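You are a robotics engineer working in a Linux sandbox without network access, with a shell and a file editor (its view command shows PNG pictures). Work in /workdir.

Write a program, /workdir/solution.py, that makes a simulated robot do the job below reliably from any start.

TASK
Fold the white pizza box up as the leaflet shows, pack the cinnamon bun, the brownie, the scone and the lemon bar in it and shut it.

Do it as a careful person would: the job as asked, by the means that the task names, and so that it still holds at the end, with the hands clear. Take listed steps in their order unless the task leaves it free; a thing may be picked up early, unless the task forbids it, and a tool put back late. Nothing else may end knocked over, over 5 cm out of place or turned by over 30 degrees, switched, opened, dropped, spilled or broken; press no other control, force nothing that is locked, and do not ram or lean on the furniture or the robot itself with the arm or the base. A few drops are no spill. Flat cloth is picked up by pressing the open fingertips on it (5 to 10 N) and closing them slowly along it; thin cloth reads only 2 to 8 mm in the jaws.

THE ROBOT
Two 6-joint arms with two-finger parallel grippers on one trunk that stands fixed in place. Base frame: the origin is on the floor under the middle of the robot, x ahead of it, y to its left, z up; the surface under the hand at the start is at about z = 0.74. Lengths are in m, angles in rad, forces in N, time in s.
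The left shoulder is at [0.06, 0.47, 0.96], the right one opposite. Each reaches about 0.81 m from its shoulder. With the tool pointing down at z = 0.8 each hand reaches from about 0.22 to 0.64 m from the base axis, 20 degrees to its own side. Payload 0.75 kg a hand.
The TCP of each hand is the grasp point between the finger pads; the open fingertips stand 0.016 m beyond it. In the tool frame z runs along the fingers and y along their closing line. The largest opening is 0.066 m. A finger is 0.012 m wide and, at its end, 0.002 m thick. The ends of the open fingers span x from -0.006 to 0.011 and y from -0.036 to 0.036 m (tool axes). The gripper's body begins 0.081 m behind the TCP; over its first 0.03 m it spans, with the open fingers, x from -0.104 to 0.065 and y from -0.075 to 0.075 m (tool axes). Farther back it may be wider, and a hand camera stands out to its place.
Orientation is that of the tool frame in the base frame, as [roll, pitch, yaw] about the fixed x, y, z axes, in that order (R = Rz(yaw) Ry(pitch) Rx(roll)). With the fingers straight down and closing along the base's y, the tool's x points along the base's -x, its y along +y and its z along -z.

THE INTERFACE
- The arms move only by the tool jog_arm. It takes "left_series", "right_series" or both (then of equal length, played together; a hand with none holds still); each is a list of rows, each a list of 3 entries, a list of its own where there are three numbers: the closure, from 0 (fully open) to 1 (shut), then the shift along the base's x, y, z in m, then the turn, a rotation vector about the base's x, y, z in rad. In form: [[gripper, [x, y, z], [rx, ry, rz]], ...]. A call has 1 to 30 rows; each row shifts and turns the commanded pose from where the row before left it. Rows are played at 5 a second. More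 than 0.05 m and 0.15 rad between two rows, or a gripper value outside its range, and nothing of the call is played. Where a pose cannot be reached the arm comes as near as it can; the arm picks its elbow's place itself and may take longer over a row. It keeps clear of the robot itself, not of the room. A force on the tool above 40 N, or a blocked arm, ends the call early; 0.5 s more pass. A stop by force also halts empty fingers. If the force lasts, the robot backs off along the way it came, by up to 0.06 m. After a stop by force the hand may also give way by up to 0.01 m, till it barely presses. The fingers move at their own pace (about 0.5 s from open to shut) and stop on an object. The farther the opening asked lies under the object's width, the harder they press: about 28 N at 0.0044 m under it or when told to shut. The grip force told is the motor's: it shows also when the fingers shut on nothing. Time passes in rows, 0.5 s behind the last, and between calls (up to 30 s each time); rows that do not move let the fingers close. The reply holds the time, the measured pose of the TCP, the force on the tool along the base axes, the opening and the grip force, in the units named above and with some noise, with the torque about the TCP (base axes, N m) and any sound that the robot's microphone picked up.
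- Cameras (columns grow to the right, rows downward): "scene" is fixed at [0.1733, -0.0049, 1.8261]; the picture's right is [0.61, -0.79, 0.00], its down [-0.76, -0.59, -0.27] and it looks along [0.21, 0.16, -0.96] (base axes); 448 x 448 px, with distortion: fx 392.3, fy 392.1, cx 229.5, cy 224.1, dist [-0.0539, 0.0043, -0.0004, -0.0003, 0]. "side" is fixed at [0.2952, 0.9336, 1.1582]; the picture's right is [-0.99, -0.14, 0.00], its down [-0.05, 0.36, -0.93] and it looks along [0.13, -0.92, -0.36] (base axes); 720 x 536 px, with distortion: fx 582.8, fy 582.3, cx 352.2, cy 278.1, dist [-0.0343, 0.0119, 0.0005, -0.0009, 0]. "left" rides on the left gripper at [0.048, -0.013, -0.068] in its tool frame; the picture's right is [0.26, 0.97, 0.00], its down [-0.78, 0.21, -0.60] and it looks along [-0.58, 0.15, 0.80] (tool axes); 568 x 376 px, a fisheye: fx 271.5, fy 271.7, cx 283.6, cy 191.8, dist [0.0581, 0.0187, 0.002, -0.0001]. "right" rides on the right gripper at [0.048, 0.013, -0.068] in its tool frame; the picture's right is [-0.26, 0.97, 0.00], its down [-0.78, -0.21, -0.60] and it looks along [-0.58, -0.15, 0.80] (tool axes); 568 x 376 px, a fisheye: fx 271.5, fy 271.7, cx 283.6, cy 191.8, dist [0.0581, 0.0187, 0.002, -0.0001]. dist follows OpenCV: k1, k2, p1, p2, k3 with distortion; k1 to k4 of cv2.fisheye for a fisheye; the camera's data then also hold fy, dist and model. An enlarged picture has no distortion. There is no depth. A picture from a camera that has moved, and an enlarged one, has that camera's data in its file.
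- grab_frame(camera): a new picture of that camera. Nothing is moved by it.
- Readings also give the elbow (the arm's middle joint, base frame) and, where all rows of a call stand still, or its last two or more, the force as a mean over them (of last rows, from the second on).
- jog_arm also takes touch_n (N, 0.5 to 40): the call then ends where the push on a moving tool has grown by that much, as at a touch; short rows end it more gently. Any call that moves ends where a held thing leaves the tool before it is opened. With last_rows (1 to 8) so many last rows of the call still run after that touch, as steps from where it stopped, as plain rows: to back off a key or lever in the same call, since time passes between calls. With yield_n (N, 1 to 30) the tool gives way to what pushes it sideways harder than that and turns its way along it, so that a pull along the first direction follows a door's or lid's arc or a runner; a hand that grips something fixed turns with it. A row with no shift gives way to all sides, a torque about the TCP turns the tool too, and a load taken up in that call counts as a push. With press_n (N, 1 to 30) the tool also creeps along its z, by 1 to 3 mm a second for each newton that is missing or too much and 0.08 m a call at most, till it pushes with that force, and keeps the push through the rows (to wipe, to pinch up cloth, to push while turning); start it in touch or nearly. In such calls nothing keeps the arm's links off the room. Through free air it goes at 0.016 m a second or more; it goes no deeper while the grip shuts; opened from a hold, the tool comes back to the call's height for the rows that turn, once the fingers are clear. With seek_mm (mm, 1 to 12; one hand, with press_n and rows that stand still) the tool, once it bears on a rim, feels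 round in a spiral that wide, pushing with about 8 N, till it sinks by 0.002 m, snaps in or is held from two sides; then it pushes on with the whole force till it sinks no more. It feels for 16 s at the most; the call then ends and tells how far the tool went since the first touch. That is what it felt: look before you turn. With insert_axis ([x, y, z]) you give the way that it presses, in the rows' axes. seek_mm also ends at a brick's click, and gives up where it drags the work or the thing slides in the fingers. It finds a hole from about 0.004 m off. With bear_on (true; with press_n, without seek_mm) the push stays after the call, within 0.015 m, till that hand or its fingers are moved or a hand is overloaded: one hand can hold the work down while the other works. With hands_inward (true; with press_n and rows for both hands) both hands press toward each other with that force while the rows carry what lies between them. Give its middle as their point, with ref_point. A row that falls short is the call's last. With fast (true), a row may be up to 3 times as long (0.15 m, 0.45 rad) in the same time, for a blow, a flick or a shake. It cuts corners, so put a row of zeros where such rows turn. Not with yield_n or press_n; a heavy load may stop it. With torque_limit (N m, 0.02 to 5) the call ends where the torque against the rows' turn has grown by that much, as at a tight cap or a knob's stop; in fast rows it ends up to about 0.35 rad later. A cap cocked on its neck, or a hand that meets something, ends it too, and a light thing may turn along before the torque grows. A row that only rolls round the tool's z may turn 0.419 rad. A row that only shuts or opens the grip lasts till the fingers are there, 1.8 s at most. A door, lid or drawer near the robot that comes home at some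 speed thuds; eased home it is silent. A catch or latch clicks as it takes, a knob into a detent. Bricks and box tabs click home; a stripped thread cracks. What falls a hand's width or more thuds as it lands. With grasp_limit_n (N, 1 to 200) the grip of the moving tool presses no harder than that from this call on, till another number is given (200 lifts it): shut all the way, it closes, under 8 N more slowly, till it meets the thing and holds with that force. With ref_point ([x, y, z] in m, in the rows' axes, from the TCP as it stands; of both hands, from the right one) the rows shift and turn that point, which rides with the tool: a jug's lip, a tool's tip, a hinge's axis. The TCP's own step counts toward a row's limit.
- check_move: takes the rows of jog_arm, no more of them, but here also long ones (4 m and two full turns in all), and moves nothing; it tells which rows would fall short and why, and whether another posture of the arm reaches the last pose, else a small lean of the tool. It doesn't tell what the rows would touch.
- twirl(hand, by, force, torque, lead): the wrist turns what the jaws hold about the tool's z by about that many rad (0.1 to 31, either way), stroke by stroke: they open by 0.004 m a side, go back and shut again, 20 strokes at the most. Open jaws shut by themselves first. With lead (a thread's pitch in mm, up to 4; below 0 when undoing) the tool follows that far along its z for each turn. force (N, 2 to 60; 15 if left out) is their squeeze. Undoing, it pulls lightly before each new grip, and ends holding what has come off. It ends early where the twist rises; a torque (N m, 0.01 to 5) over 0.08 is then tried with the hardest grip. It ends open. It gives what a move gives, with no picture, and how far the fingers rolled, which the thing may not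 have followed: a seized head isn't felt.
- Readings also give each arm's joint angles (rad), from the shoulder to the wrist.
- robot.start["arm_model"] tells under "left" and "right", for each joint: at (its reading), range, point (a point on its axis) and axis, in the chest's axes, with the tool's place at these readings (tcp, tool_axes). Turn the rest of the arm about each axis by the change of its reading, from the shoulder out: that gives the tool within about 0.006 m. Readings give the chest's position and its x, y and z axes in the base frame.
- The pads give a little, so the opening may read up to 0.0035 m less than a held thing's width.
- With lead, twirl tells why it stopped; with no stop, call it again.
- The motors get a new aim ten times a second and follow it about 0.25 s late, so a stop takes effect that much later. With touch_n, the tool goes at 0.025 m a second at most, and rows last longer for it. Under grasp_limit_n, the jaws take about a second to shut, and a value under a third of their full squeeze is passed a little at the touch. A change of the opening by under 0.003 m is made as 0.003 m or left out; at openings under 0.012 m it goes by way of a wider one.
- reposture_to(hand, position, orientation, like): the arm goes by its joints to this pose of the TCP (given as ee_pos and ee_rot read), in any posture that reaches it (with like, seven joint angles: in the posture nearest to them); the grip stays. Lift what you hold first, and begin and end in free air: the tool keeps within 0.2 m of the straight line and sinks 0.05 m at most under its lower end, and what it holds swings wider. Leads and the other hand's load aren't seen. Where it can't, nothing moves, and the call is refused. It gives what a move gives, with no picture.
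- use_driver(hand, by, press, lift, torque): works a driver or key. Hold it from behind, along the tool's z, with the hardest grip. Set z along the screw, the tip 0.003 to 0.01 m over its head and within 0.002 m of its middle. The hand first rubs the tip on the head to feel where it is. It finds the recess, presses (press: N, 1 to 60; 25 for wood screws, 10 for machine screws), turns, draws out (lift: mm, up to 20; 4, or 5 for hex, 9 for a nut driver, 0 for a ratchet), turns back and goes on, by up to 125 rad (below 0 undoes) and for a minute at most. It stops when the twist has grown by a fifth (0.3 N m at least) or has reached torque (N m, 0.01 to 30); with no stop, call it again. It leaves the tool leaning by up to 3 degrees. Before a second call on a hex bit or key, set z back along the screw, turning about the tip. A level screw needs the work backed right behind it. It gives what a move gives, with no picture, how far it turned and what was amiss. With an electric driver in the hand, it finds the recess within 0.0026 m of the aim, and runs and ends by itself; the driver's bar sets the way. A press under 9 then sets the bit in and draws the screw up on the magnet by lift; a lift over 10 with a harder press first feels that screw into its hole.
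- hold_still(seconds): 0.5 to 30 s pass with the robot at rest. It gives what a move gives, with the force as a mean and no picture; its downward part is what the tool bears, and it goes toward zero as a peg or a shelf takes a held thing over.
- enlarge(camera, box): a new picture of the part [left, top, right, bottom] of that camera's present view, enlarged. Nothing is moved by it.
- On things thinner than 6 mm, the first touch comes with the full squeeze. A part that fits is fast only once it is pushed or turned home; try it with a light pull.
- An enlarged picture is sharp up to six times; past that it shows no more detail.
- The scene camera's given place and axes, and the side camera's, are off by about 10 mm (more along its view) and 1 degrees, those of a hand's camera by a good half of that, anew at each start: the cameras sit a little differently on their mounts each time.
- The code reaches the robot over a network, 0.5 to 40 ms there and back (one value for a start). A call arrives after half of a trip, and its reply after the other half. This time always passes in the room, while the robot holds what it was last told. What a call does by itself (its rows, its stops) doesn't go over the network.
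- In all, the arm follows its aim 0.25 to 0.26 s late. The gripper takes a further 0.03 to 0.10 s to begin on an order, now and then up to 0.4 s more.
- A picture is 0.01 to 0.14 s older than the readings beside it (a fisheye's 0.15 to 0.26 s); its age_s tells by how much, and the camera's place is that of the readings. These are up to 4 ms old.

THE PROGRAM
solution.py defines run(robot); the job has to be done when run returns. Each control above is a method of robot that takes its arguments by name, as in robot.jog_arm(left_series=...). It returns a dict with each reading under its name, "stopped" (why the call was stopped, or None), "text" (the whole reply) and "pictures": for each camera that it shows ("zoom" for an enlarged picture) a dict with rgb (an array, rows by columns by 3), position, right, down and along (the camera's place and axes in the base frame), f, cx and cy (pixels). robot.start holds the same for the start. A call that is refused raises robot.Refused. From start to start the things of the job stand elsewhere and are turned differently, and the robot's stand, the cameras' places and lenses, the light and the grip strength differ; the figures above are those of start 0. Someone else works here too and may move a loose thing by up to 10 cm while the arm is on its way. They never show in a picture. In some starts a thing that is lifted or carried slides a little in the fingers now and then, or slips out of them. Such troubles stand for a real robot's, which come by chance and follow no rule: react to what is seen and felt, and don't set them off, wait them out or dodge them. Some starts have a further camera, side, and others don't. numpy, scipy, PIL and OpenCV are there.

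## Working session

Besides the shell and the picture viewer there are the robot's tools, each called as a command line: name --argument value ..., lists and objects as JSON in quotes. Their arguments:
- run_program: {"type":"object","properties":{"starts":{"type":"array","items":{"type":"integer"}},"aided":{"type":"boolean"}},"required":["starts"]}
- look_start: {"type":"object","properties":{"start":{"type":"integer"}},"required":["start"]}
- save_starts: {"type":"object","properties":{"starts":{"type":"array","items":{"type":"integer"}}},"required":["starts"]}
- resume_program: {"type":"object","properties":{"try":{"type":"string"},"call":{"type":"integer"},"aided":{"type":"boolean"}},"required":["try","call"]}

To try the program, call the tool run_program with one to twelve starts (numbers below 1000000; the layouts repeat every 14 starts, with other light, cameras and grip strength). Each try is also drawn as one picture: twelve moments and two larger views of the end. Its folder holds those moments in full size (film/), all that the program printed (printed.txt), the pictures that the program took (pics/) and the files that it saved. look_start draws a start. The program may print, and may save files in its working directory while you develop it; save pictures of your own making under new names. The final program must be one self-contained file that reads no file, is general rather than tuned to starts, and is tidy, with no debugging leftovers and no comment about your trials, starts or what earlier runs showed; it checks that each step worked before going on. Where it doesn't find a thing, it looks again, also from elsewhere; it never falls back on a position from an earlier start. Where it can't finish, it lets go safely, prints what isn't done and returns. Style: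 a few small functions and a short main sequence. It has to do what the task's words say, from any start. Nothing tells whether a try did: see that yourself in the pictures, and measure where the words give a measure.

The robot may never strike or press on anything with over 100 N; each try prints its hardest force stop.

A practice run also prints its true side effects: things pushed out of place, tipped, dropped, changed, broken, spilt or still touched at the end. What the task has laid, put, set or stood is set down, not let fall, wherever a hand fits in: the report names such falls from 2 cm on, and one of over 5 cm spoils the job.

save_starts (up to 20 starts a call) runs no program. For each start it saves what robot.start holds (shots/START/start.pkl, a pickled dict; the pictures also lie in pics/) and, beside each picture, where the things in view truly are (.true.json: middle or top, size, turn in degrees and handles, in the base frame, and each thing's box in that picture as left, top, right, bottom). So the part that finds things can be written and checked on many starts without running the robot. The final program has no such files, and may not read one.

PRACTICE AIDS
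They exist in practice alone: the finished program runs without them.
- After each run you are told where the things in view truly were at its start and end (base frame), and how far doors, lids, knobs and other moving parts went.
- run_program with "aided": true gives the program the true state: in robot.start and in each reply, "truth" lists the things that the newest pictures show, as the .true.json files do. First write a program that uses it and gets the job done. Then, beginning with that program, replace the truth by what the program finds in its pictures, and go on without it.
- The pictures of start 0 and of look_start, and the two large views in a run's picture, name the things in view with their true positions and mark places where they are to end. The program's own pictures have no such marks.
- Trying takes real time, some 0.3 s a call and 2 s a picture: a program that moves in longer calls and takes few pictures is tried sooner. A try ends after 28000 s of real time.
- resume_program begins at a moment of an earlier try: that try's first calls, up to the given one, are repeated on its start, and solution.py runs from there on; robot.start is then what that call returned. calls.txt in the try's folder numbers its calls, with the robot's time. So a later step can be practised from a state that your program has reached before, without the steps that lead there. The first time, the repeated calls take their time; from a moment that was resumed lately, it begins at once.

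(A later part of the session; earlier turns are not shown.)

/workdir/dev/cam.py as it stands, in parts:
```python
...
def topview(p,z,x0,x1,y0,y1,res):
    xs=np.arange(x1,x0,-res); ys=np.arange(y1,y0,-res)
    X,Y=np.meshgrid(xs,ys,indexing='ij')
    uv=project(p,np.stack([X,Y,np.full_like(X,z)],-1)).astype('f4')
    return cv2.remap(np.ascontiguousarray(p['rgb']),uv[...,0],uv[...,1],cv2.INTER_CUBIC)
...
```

```bash
cd /workdir; cat dev/blank.py dev/an3.py dev/an4.py dev/clear.py dev/dry.py tmp/d4.py dev/mont.py solution.py
```

```text
import numpy as np, cv2
from cam import *
from kin import *
HALF=np.array([(0,187.2),(24,187.2),(27,190.3),(57,190.3),(60,187.2),(70.8,187.2),(73.9,142),(73.9,132.6),(78.1,132.6),(78.1,81.6),(79.6,81.6),(79.6,136.9),(115.6,136.9),(125.9,117),(125.9,78.3),(127.7,78.3),(127.7,-78.3),(125.6,-78.3),(125.6,-116.5),(115.4,-136.4),(79.8,-136.4),(79.8,-81.6),(76.6,-81.6),(76.6,-132.5),(72.6,-132.5),(72.6,-138.2),(80,-140),(88.5,-145.5),(96,-153.7),(105.5,-167.5),(114.8,-185.7),(114.8,-260.2),(72.6,-277),(72.6,-284),(66.8,-284.5),(55,-325.8),(0,-325.8)])/1000
SLOT=np.array([(23.7,71.7),(23.7,76),(60.2,76),(60.2,71.7),(23.7,71.7)])/1000
def edge_points(step=0.004,minlen=0.008):
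    P=[];N=[];ID=[]
    for k,(poly,sg) in enumerate(((HALF,1),(SLOT,-1))):
        for i,(a,b) in enumerate(zip(poly[:-1],poly[1:])):
            L=np.linalg.norm(b-a)
            if L<minlen: continue
            if k==0 and i in (8,10,20,22): continue
            t=(b-a)/L; n=sg*np.array([-t[1],t[0]])
            m=max(1,int((L-0.003)/step))
            for u in (np.arange(m)+0.5)/m:
                p=a+t*(0.0015+u*(L-0.003))
                for s in (1,-1): P.append([s*p[0],p[1],0.003]); N.append([s*n[0],n[1],0]); ID.append(100*k+i)
    return np.array(P),np.array(N),np.array(ID)
def sample(im,uv):
    sh=uv.shape[:-1]; uv=uv.reshape(-1,sh[-1],2).astype('f4')
    return cv2.remap(im,uv[...,0],uv[...,1],cv2.INTER_LINEAR,borderValue=np.nan).reshape(sh+im.shape[2:])
def find_edges(blue,uv,n,reach):
    """bright -> darker step along n"""
    s=np.arange(-reach-3,reach+3.01,0.5)
    v=sample(blue,uv[:,None]+s[None,:,None]*n[:,None])
    g=v[:,:-2]-v[:,2:]; s=s[1:-1]
    g=np.nan_to_num(g)
    sc=g*np.exp(-0.5*(s/(reach*1.0))**2); sc[:,:5]=0; sc[:,-5:]=0
    k=np.clip(sc.argmax(1),5,len(s)-6); i=np.arange(len(k))
    a,b,c=g[i,k-1],g[i,k],g[i,k+1]
    off=s[k]+0.5*np.clip(0.5*(a-c)/(a-2*b+c-1e-6),-1,1)
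    inner=v[i,k+1-5]; outer=v[i,k+1+5]
    return off,np.nan_to_num(inner),np.nan_to_num(outer),b
import sys; sys.path.append('dev')
from blank import *
import pickle,glob
from scipy.optimize import least_squares
np.set_printoptions(linewidth=200,suppress=True,precision=1)
bp=np.load('dev/trueposes.npy')[1]
P,N,ID=edge_points(); Rb=rz(bp[2]); W=P@Rb.T+[bp[0],bp[1],0.74]; NW=N@Rb.T
def fit(p):
    blue=cv2.GaussianBlur(p['rgb'][...,2].astype('f4'),(0,0),0.7)
    C0=np.c_[p['right'],p['down'],p['along']]; C0=Rot.from_matrix(C0).as_matrix()
    pr=lambda x,X: cam_project(p,(X-p['position']-x[:3])@(rv(x[3:])@C0))
    white=np.percentile(blue,90)
    best=None
    # coarse search over rotation
    S=[]
    bl=cv2.GaussianBlur(np.clip((blue/white-0.6)*4,0,1),(0,0),2.5)
    for a in np.arange(-8,8.1,1):
        for b in np.arange(-8,8.1,1):
          for c in (-4,0,4):
            x=np.r_[0,0,0,C0@np.radians([a,b,c])]
            u=pr(x,W[::3]);n=pr(x,W[::3]+NW[::3]*1e-3)-u; n/=np.linalg.norm(n,axis=1)[:,None]
            v=sample(bl,np.stack([u-5*n,u+5*n],1)); S.append((np.nansum(v[:,0]-v[:,1]),x))
    x=max(S,key=lambda s:s[0])[1]
    for reach in (14,10,6,4,3,2):
        Wv=W.copy(); side=np.sum((p['position']+x[:3]-W)*NW,1)>0
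        u=pr(x,Wv);n=pr(x,Wv+NW*1e-3)-u; t=pr(x,Wv+np.cross(NW,[0,0,1])*1e-3)-u
        n2=np.c_[-t[:,1],t[:,0]]; n2*=np.sign(np.sum(n*n2,1))[:,None]; n=n2/np.linalg.norm(n2,axis=1)[:,None]
        off,inner,outer,g=find_edges(blue,u,n,reach)
        ok=(inner>0.7*white)&(inner-outer>0.12*white)&(outer>0.2*white)
        tgt=u+n*off[:,None]
        o=least_squares(lambda x:np.r_[np.sum((pr(x,Wv[ok])-tgt[ok])*n[ok],1),x[:3]*30,x[3:]*3],x,loss='cauchy',f_scale=reach/5)
        x=o.x
    r=o.fun[:-6]
    im=cv2.resize(p['rgb'][:,:,::-1],None,fx=2,fy=2)
    for q,k in zip(pr(x,W),ok):
        if np.abs(q).max()<2000: cv2.circle(im,(int(q[0]*2+.5),int(q[1]*2+.5)),1,(0,0,255) if k else (255,0,0),-1)
    return x,C0,ok.sum(),np.median(np.abs(r)),im,ID[ok],r
out=[];ims=[]
for f in sorted(glob.glob('runs/004_start1/0*_[lr]*.pkl')):
    p,e,_=pickle.load(open(f,'rb')); h='left' if 'left' in f else 'right'
    x,C0,n,r,im,ids,rs=fit(p); tp,R=pose(e['r'],h); tip=tp+0.016*R[:,2]
    dt=x[:3]+(rv(x[3:])-np.eye(3))@(tip-p['position'])
    print(f[-14:],n,'%.2f'%r,'dcam',x[:3]*1000,'rot',np.degrees(x[3:]),'rot tool',np.degrees(R.T@x[3:]),'dtip',dt*1000,'mount',R.T@(p['position']-tp)*1000)
    out.append((h,e['r'],p['position']+x[:3],rv(x[3:])@C0,n,r,{k:v for k,v in p.items() if k!='rgb'})); ims.append(cv2.resize(im,None,fx=0.7,fy=0.7,interpolation=cv2.INTER_AREA))
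pickle.dump(out,open('tmp/cal.pkl','wb'))
cv2.imwrite('tmp/m2.png',np.vstack([np.hstack(ims[0:2]),np.hstack(ims[18:20])]))
import sys; sys.path.append('dev')
from kin import *
import pickle
from scipy.optimize import least_squares
np.set_printoptions(linewidth=200,suppress=True,precision=1)
C=pickle.load(open(sys.argv[1] if len(sys.argv)>1 else 'tmp/cal.pkl','rb'))
def grav(h,q):
    p,R,P,A=chain(h,q); e,w=P[2],P[3]
    pts=[(SH[h]+e)/2,(e+w)/2,w+R[:,2]*0.1-R[:,0]*0.02]; up=[2,4,6]; ms=[0.8,0.9,0.85]
    t=np.zeros(6)
    for c,u,m in zip(pts,up,ms): t[:u]-=np.cross(A[:u],c-P[:u])[:,2]*m*9.81
    return t
for h in SH:
    s=1 if h=='right' else -1
    mp=np.array([0.048,0.013*s,-0.068]); 
    D=[c for c in C if c[0]==h and c[5]<0.3]
    MR=Rot.from_matrix([pose(c[1],h)[1].T@np.c_[c[6]['right'],c[6]['down'],c[6]['along']] for c in D]).mean().as_matrix()
    print(h,np.round(MR.T,4).tolist())
    Q=[ik(h,c[6]['position']-np.c_[c[6]['right'],c[6]['down'],c[6]['along']]@MR.T@mp,Rot.from_matrix(np.c_[c[6]['right'],c[6]['down'],c[6]['along']]@MR.T).as_matrix()) for c in D]
    print('mount',np.mean([fk(h,joints(c[1],h))[1].T@(c[6]['position']-fk(h,joints(c[1],h))[0]) for c in D],0)*1000)
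    G=[grav(h,q) for q in Q]
    def res(x,use):
        x=x*use; r=[]
        for c,q,g in zip(D,Q,G):
            p,R=fk(h,q+x[:6]+x[12:18]*g+x[18:24]*np.tanh(g/0.03)+x[30:36]*q)
            p=SH[h]+rv(x[27:30])@(p-SH[h])+x[24:27]; R=rv(x[27:30])@R
            cp=p+R@(mp+x[6:9]); cR=R@rv(x[9:12])@MR
            d=lg(c[3]@cR.T)
            r.append(np.r_[c[2]-cp+np.cross(d,p-cp),d*0.1])
        return np.array(r)
    for name,idx in (('off+mount',range(12)),('+grav',range(18)),('+backlash',[*range(12),*range(18,24)]),('+base',[*range(12),*range(24,30)]),('+gain',[*range(12),*range(30,36)]),('grav+base',[*range(18),*range(24,30)]),('all',range(36))):
        use=np.zeros(36); use[list(idx)]=1
        o=least_squares(lambda x:np.r_[res(x,use).ravel(),x*np.r_[[0.01]*6,[0.1]*3,[0.05]*3,[0.02]*12,[0.05]*12]],np.zeros(36))
        r=res(o.x,use)*1000
        print(name,'rms',np.sqrt((r**2).mean(0)),[ (o.x[i:i+6]*1000).round(1).tolist() for i in range(0,36,6) if use[i]])
        if name=='+grav': print(np.c_[r,np.array(Q)])
"""clearance checks and drawings (development only)"""
import numpy as np, cv2
from scipy.spatial import cKDTree
from model import *
def _box(x0,x1,y0,y1,z0,z1,st=0.006):
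    g=[np.linspace(a,b,max(2,int((b-a)/st)+2)) for a,b in ((x0,x1),(y0,y1),(z0,z1))]
    P=np.stack(np.meshgrid(*g,indexing='ij'),-1).reshape(-1,3)
    e=np.zeros(len(P),bool)
    for k in range(3): e|=(P[:,k]==g[k][0])|(P[:,k]==g[k][-1])
    return P[e]
BODY={'rail':_box(-.02,.03,-.075,.075,-.111,-.078),'house':_box(-.028,.028,-.03,.03,-.2,-.111),'d405':np.r_[_box(-.118,-.065,-.022,.022,-.155,-.098),_box(-.07,-.02,-.015,.015,-.14,-.11)]}
def _finger():
    P=[]
    zs=[-.078,-.055,-.035,.016]
    for z in np.linspace(-.078,.016,24):
        x0,x1,y0,y1=[np.interp(z,zs,v) for v in ([-.036,-.030,-.022,-.0025],[.03,.033,.026,.0095],[.007,.007,.005,0],[.028,.028,.023,.0015])]
        P+=[[x,y,z] for x in np.linspace(x0,x1,6) for y in (y0,y1)]+[[x,(y0+y1)/2,z] for x in (x0,x1)]
    return np.array(P)
FING=_finger()
def parts(h,p,R,op,q=None):
    s=0.013*(1 if h=='right' else -1)
    D=dict(BODY,fish=_box(.03,.065,s-.014,s+.014,-.095,-.06))
    D['f+']=FING+[0,op/2,0]; D['f-']=(FING+[0,op/2,0])*[1,-1,1]
    D={k:v@R.T+p for k,v in D.items()}
    if q is not None:
        _,_,P,_=chain(h,q); e,w=P[2],P[3]; a=unit(w-e); u=unit(np.cross(a,[0.1,0.2,1])); v=np.cross(a,u)
        D['fore']=np.array([e+t*(w-e)+0.033*(np.cos(k)*u+np.sin(k)*v) for t in np.linspace(0,1.08,30) for k in np.arange(12)*0.524])
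    return D
def handhand(A,B):
    best=(9,'')
    for a,P in A.items():
        t=cKDTree(P)
        for b,Q in B.items(): best=min(best,(t.query(Q)[0].min(),a+'/'+b))
    return best
def static(A):
    best=(9,'')
    for a,P in A.items():
        if a[0]=='f' and a[1] in '+-': d=9
        else: d=P[:,2].min()-TABLE
        best=min(best,(d,a+'/table'))
        dx,dz=P[:,0]-0.2,P[:,2]-0.833
        best=min(best,(np.where((dx<0)&(dz<0),np.maximum(dx,dz),np.hypot(np.maximum(dx,0),np.maximum(dz,0))).min(),a+'/platform'))
    return best
def tobox(P,box): return (P-box.world([0,0,0]))@box.axes()*1000
def topanels(A,fr,ang,thr=8):
    out=[]
    for n,(R,t) in frames(ang).items():
        poly=np.array(PANELS[n][3],'f4')
        for a,P in A.items():
            L=(tobox(P,fr)-t)@R; dz=np.abs(L[:,2]-1.5)-1.5
            k=(dz<thr)&(L[:,:2]>poly.min(0)-thr).all(1)&(L[:,:2]<poly.max(0)+thr).all(1)
            if not k.any(): continue
            dp=np.array([-cv2.pointPolygonTest(poly,(float(x),float(y)),True) for x,y in L[k,:2]])
            d=np.hypot(np.maximum(dp,0),np.maximum(dz[k],0)).min()
            if d<thr: out.append((round(d),a+'/'+n))
    return sorted(out)
def draw(hands,fr,ang,title='',k=0.8,size=(400,300)):
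    ims=[]
    for ax,org in (((1,0),(0.58,0.5)),((1,2),(0.58,0.92)),((0,2),(0.5,0.92))):
        im=np.full((size[1],size[0],3),255,'u1')
        sg=np.array([1,1 if ax[1]==0 else -1])
        f=lambda P:(P[:,ax]*sg*k+np.array(org)*size).astype('i4')
        for h,A in hands.items():
            for P in A.values(): cv2.polylines(im,[cv2.convexHull(f(tobox(P,fr)))],True,(200,60,0) if h=='left' else (0,0,200))
        for P in polys(ang).values(): cv2.polylines(im,[f(P)],True,(0,130,0))
        cv2.rectangle(im,(0,0),size,(0,0,0)); ims.append(im)
    cv2.putText(ims[0],title,(3,14),0,0.45,(0,0,0))
    return np.hstack(ims)
import sys; sys.path.append('/workdir/dev')
from lib2 import *
import clear as C
class Dry:
    dry=True
    def __init__(s):
        s.start=pickle.load(open('/workdir/shots/1/start.pkl','rb')); s.st=dict(s.start,text='',stopped=None); s.ims=[]; s.worst={}; s.rows=0; s.q={}
    def hands(s,b): return {h:C.parts(h,*a.true(a.des),a.aim.op,a.des+a.off) for h,a in b.a.items()}
    def see(s,b):
        s.rows+=1; A=s.hands(b); w=s.worst
        for h,a in b.a.items():
            w[h[0]]=min(w.get(h[0],(9,'')),C.static(A[h])); s.st[h+'_joint angles']=np.insert(a.des*SG[h],2,0); s.q.setdefault(h,[]).append(a.des)
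        if s.rows%2==0 and np.linalg.norm(b.L.true(b.L.des)[0]-b.R.true(b.R.des)[0])<0.4: w['hh']=min(w.get('hh',(9,'')),C.handhand(A['left'],A['right']))
    def snap(s,b,name):
        A=s.hands(b); s.worst['hh']=min(s.worst.get('hh',(9,'')),C.handhand(A['left'],A['right']))
        Q={h:np.array(q) for h,q in s.q.items()}
        print('%-8s'%name,'xmax %d'%(1000*max(P[:,0].max() for a in A.values() for P in a.values())),'%3.0fs'%(s.rows*0.2),' '.join('%d:%s'%(v[0]*1000,v[1]) for k,v in s.worst.items() if v[0]<0.03),'|',*['%s el%.2f p%.2f r%.1f..%.1f'%(h[0],q[:,2].min(),q[:,4].min(),q[:,5].min(),q[:,5].max()) for h,q in Q.items()],'|',*[h[0]+':'+','.join('%d:%s'%x for x in C.topanels(A[h],b.box,b.box.ang)) for h in H])
        s.worst={}; s.q={}; s.ims.append((name,C.draw(A,b.box,b.box.ang,name)))
    def jog_arm(s,**k): return s.st
    def hold_still(s,seconds): s.rows+=int(seconds*5); return s.st
    def reposture_to(s,hand,like,**k): s.st[hand+'_joint angles']=like; return s.st
    def save(s,names):
        ims=[im for n,im in s.ims if n in names]
        if ims: cv2.imwrite('/workdir/tmp/m.png',np.vstack(ims))
import sys; sys.path.append('/workdir/dev')
from steps import *
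from dry import Dry
d=Dry(); b=Bot(d,'/workdir/runs/053_start1/packed.state')
shut(b)
d.save(sys.argv[1:])
import sys,glob,cv2,numpy as np
fs=sorted(glob.glob(sys.argv[1]+'/z*.png')); cols=int(sys.argv[2]); w=int(sys.argv[3])
if len(sys.argv)>4: fs=[fs[i] for i in eval(sys.argv[4]) if i<len(fs)]
ims=[]
for f in fs:
    im=cv2.imread(f); k=min(w/im.shape[1],w*0.75/im.shape[0]); im=cv2.resize(im,None,fx=k,fy=k,interpolation=cv2.INTER_AREA)
    c=np.zeros((int(w*0.75)+1,w+1,3),'u1'); c[:im.shape[0],:im.shape[1]]=im
    cv2.putText(c,f.split('/')[-1][1:-4],(3,14),0,0.5,(0,0,255),1); ims.append(c)
ims+=[ims[0]*0]*(-len(ims)%cols)
cv2.imwrite('/workdir/tmp/m.png',np.vstack([np.hstack(ims[i:i+cols]) for i in range(0,len(ims),cols)]))
import sys; sys.path.append('/workdir/dev')
from lib2 import *
def run(robot):
    for h,s in (('left',1),('right',-1)):
        R=toolR([0.1,0,-1],np.array([0,1.,0])); p=np.array([0.22,0.45*s,1.08]); q=ik(h,p,R)
        r=robot.reposture_to(hand=h,position=p.tolist(),orientation=Rot.from_matrix(R).as_euler('xyz').tolist(),like=np.insert(q*SG[h],2,0).tolist())
    print(r['clock'],q)
    g=robot.grab_frame(camera='scene'); p=g['pictures']['scene']; T={t['name']:t for t in g['truth']}; out=dict(scene=p,truth=g['truth'],q={h:joints(r,h) for h in H})
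    B=T['white pizza box']; a=np.radians(B['yaw']-180)
    for n,X,size in (('blank',np.array(B['centre'])+rz(a)@[0,-0.07,0],0.62),('food',np.mean([T[k]['centre'] for k in ('brownie','cinnamon bun','scone','lemon bar') if k in T],0),0.4)):
        u,v=project(p,X); d=size*p['f']/np.linalg.norm(X-p['position'])/2; u,v=np.clip([u,v],d,448-d)
        out[n]=robot.enlarge(camera='scene',box=[int(x) for x in (u-d,v-d,u+d,v+d)])['pictures']['zoom']
    pickle.dump(out,open('parked.pkl','wb'))
```

```bash
cd /workdir; cat > tmp/v1.py <<'E'
import pickle,cv2,numpy as np
ims=[];im2=[]
for s in range(14,26):
    d=pickle.load(open(f'runs/056_start{s}/parked.pkl','rb'))
    im=d['scene']['rgb'][:,:,::-1].copy(); cv2.putText(im,str(s%14),(5,20),0,0.7,(0,0,255),2); ims.append(im)
    if s==14: print(d['blank']['rgb'].shape,{k:v for k,v in d['blank'].items() if k!='rgb'}); print(d['truth'][:3])
cv2.imwrite('tmp/m.png',np.vstack([np.hstack(ims[i:i+4]) for i in (0,4,8)]))
E
python3 tmp/v1.py
```

```text
(448, 448, 3) {'position': array([0.2774, 0.1988, 1.8354]), 'right': array([-0.9022, -0.4314,  0.    ]), 'down': array([-0.4292,  0.8976, -0.1   ]), 'along': array([ 0.0431, -0.0902, -0.995 ]), 'f': 813.4, 'cx': 220.1, 'cy': 378.9, 'age_s': 0.018}
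[{'name': 'white pizza box', 'centre': [0.433, -0.027, 0.741], 'size': [0.153, 0.163, 0.003], 'yaw': 160.0, 'tilt': 0, 'foot_top_z': [0.74, 0.743]}, {'name': 'cinnamon bun', 'centre': [0.44, 0.375, 0.762], 'size': [0.054, 0.054, 0.025], 'yaw': 114.0, 'tilt': 0, 'foot_top_z': [0.75, 0.775]}, {'name': 'white pizza box inside', 'top': [0.433, -0.029, 0.743], 'size': [0.126, 0.126], 'yaw': 160.0}]
```

View /workdir/tmp/m.png

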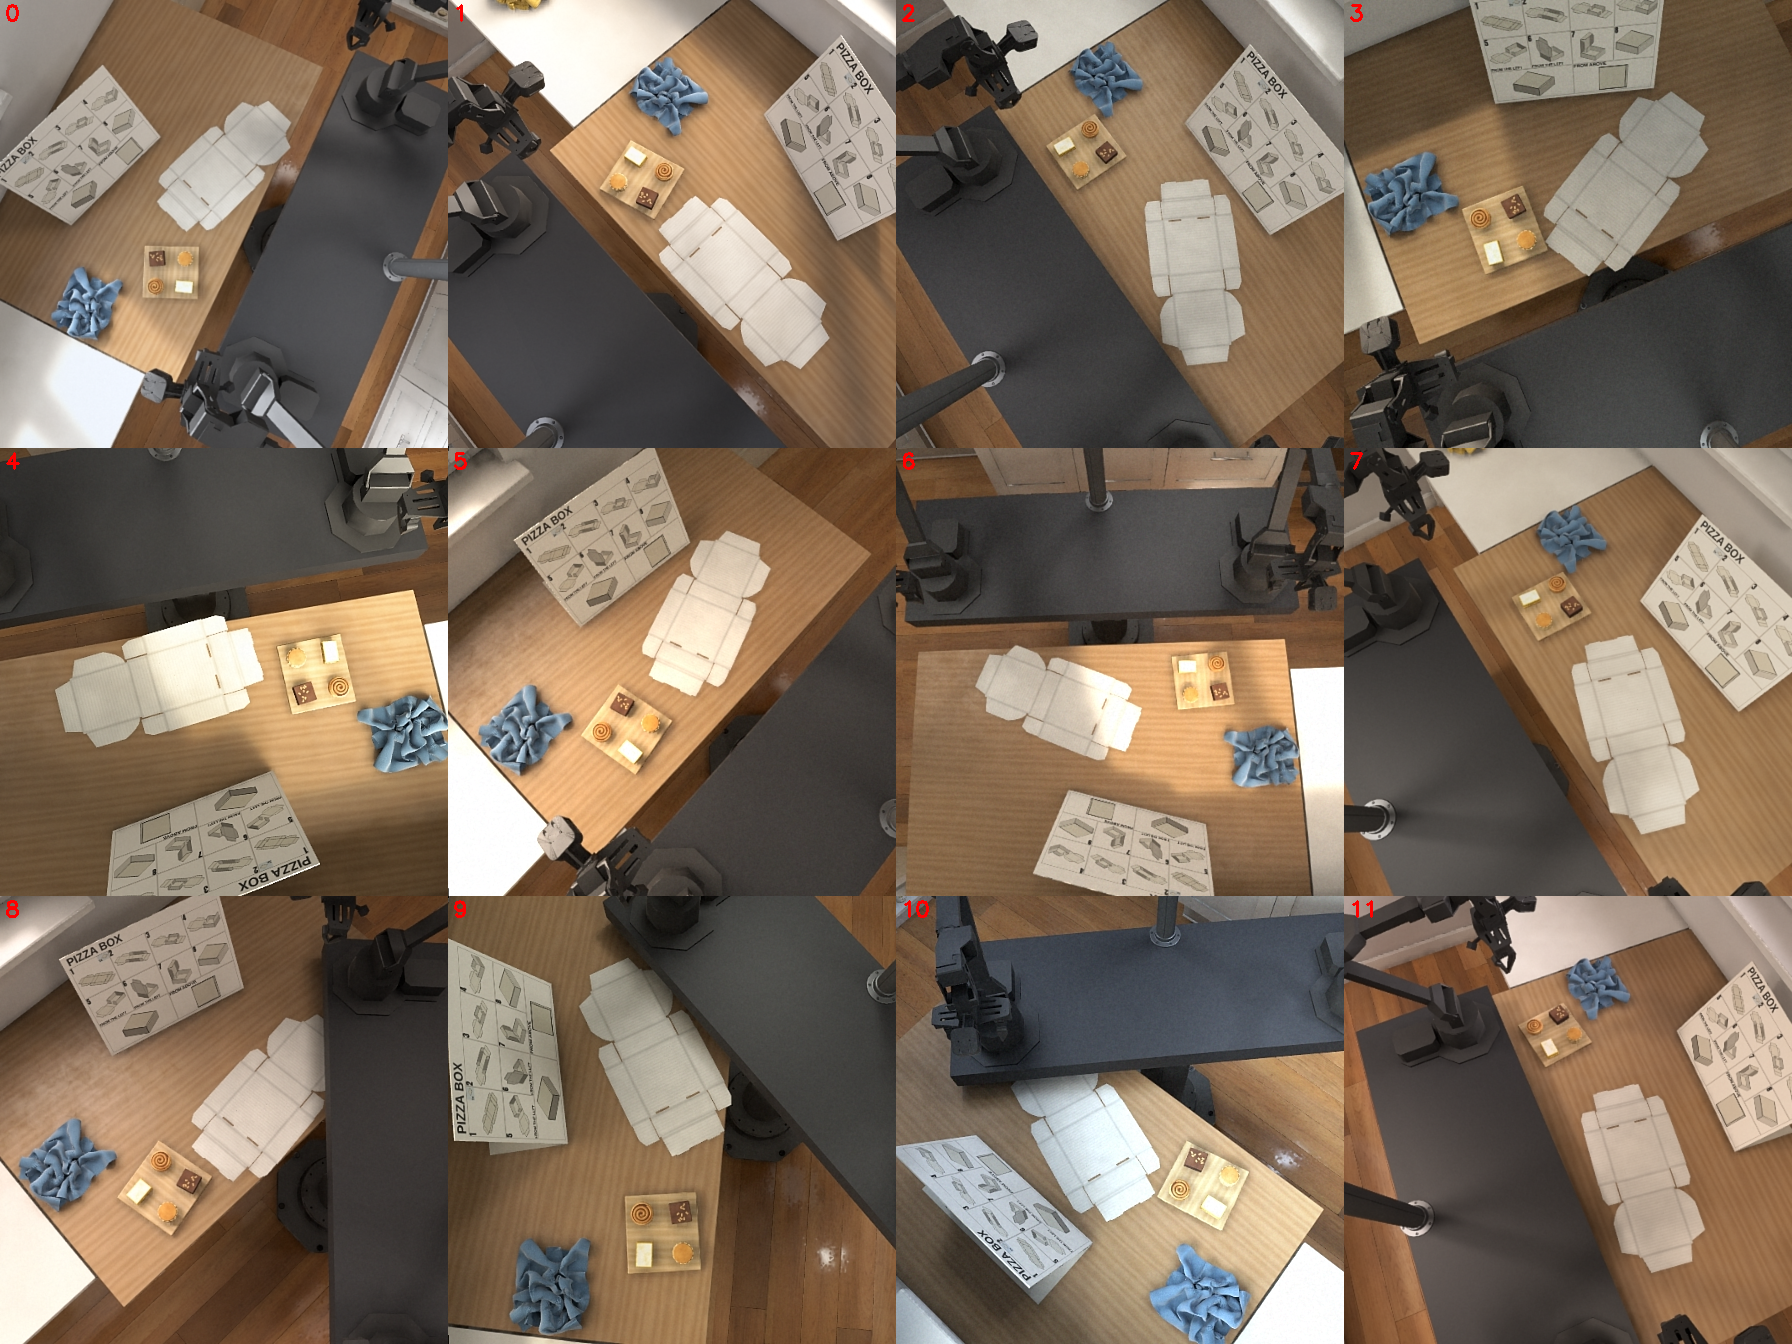

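```bash
cd /workdir; cat > tmp/v2.py <<'E'
import sys; sys.path.append('dev')
from cam import *
import pickle
ims=[]
for s in range(14,26):
    d=pickle.load(open(f'runs/056_start{s}/parked.pkl','rb'))
    t=topview(d['scene'],0.743,0.1,0.85,-0.65,0.65,0.003).astype('f4'); t=cv2.GaussianBlur(t,(0,0),1)+6
    a=np.log(t[...,0]/t[...,2]); g=np.log(t[...,0]/t[...,1])
    A=cv2.applyColorMap(np.clip(a*200+30,0,255).astype('u1'),cv2.COLORMAP_TURBO); G=cv2.applyColorMap(np.clip(g*400+30,0,255).astype('u1'),cv2.COLORMAP_TURBO)
    cv2.putText(A,str(s%14),(5,20),0,0.7,(255,255,255),2); ims.append(np.hstack([A,G]))
cv2.imwrite('tmp/m.png',np.vstack([np.hstack(ims[i:i+2]) for i in range(0,12,2)]))
ims=[]
for s in range(14,26):
    d=pickle.load(open(f'runs/056_start{s}/parked.pkl','rb')); ims.append(d['food']['rgb'][:,:,::-1])
cv2.imwrite('tmp/m2.png',np.vstack([np.hstack(ims[i:i+4]) for i in (0,4,8)]))
E
python3 tmp/v2.py
```

```text
(no output)
```

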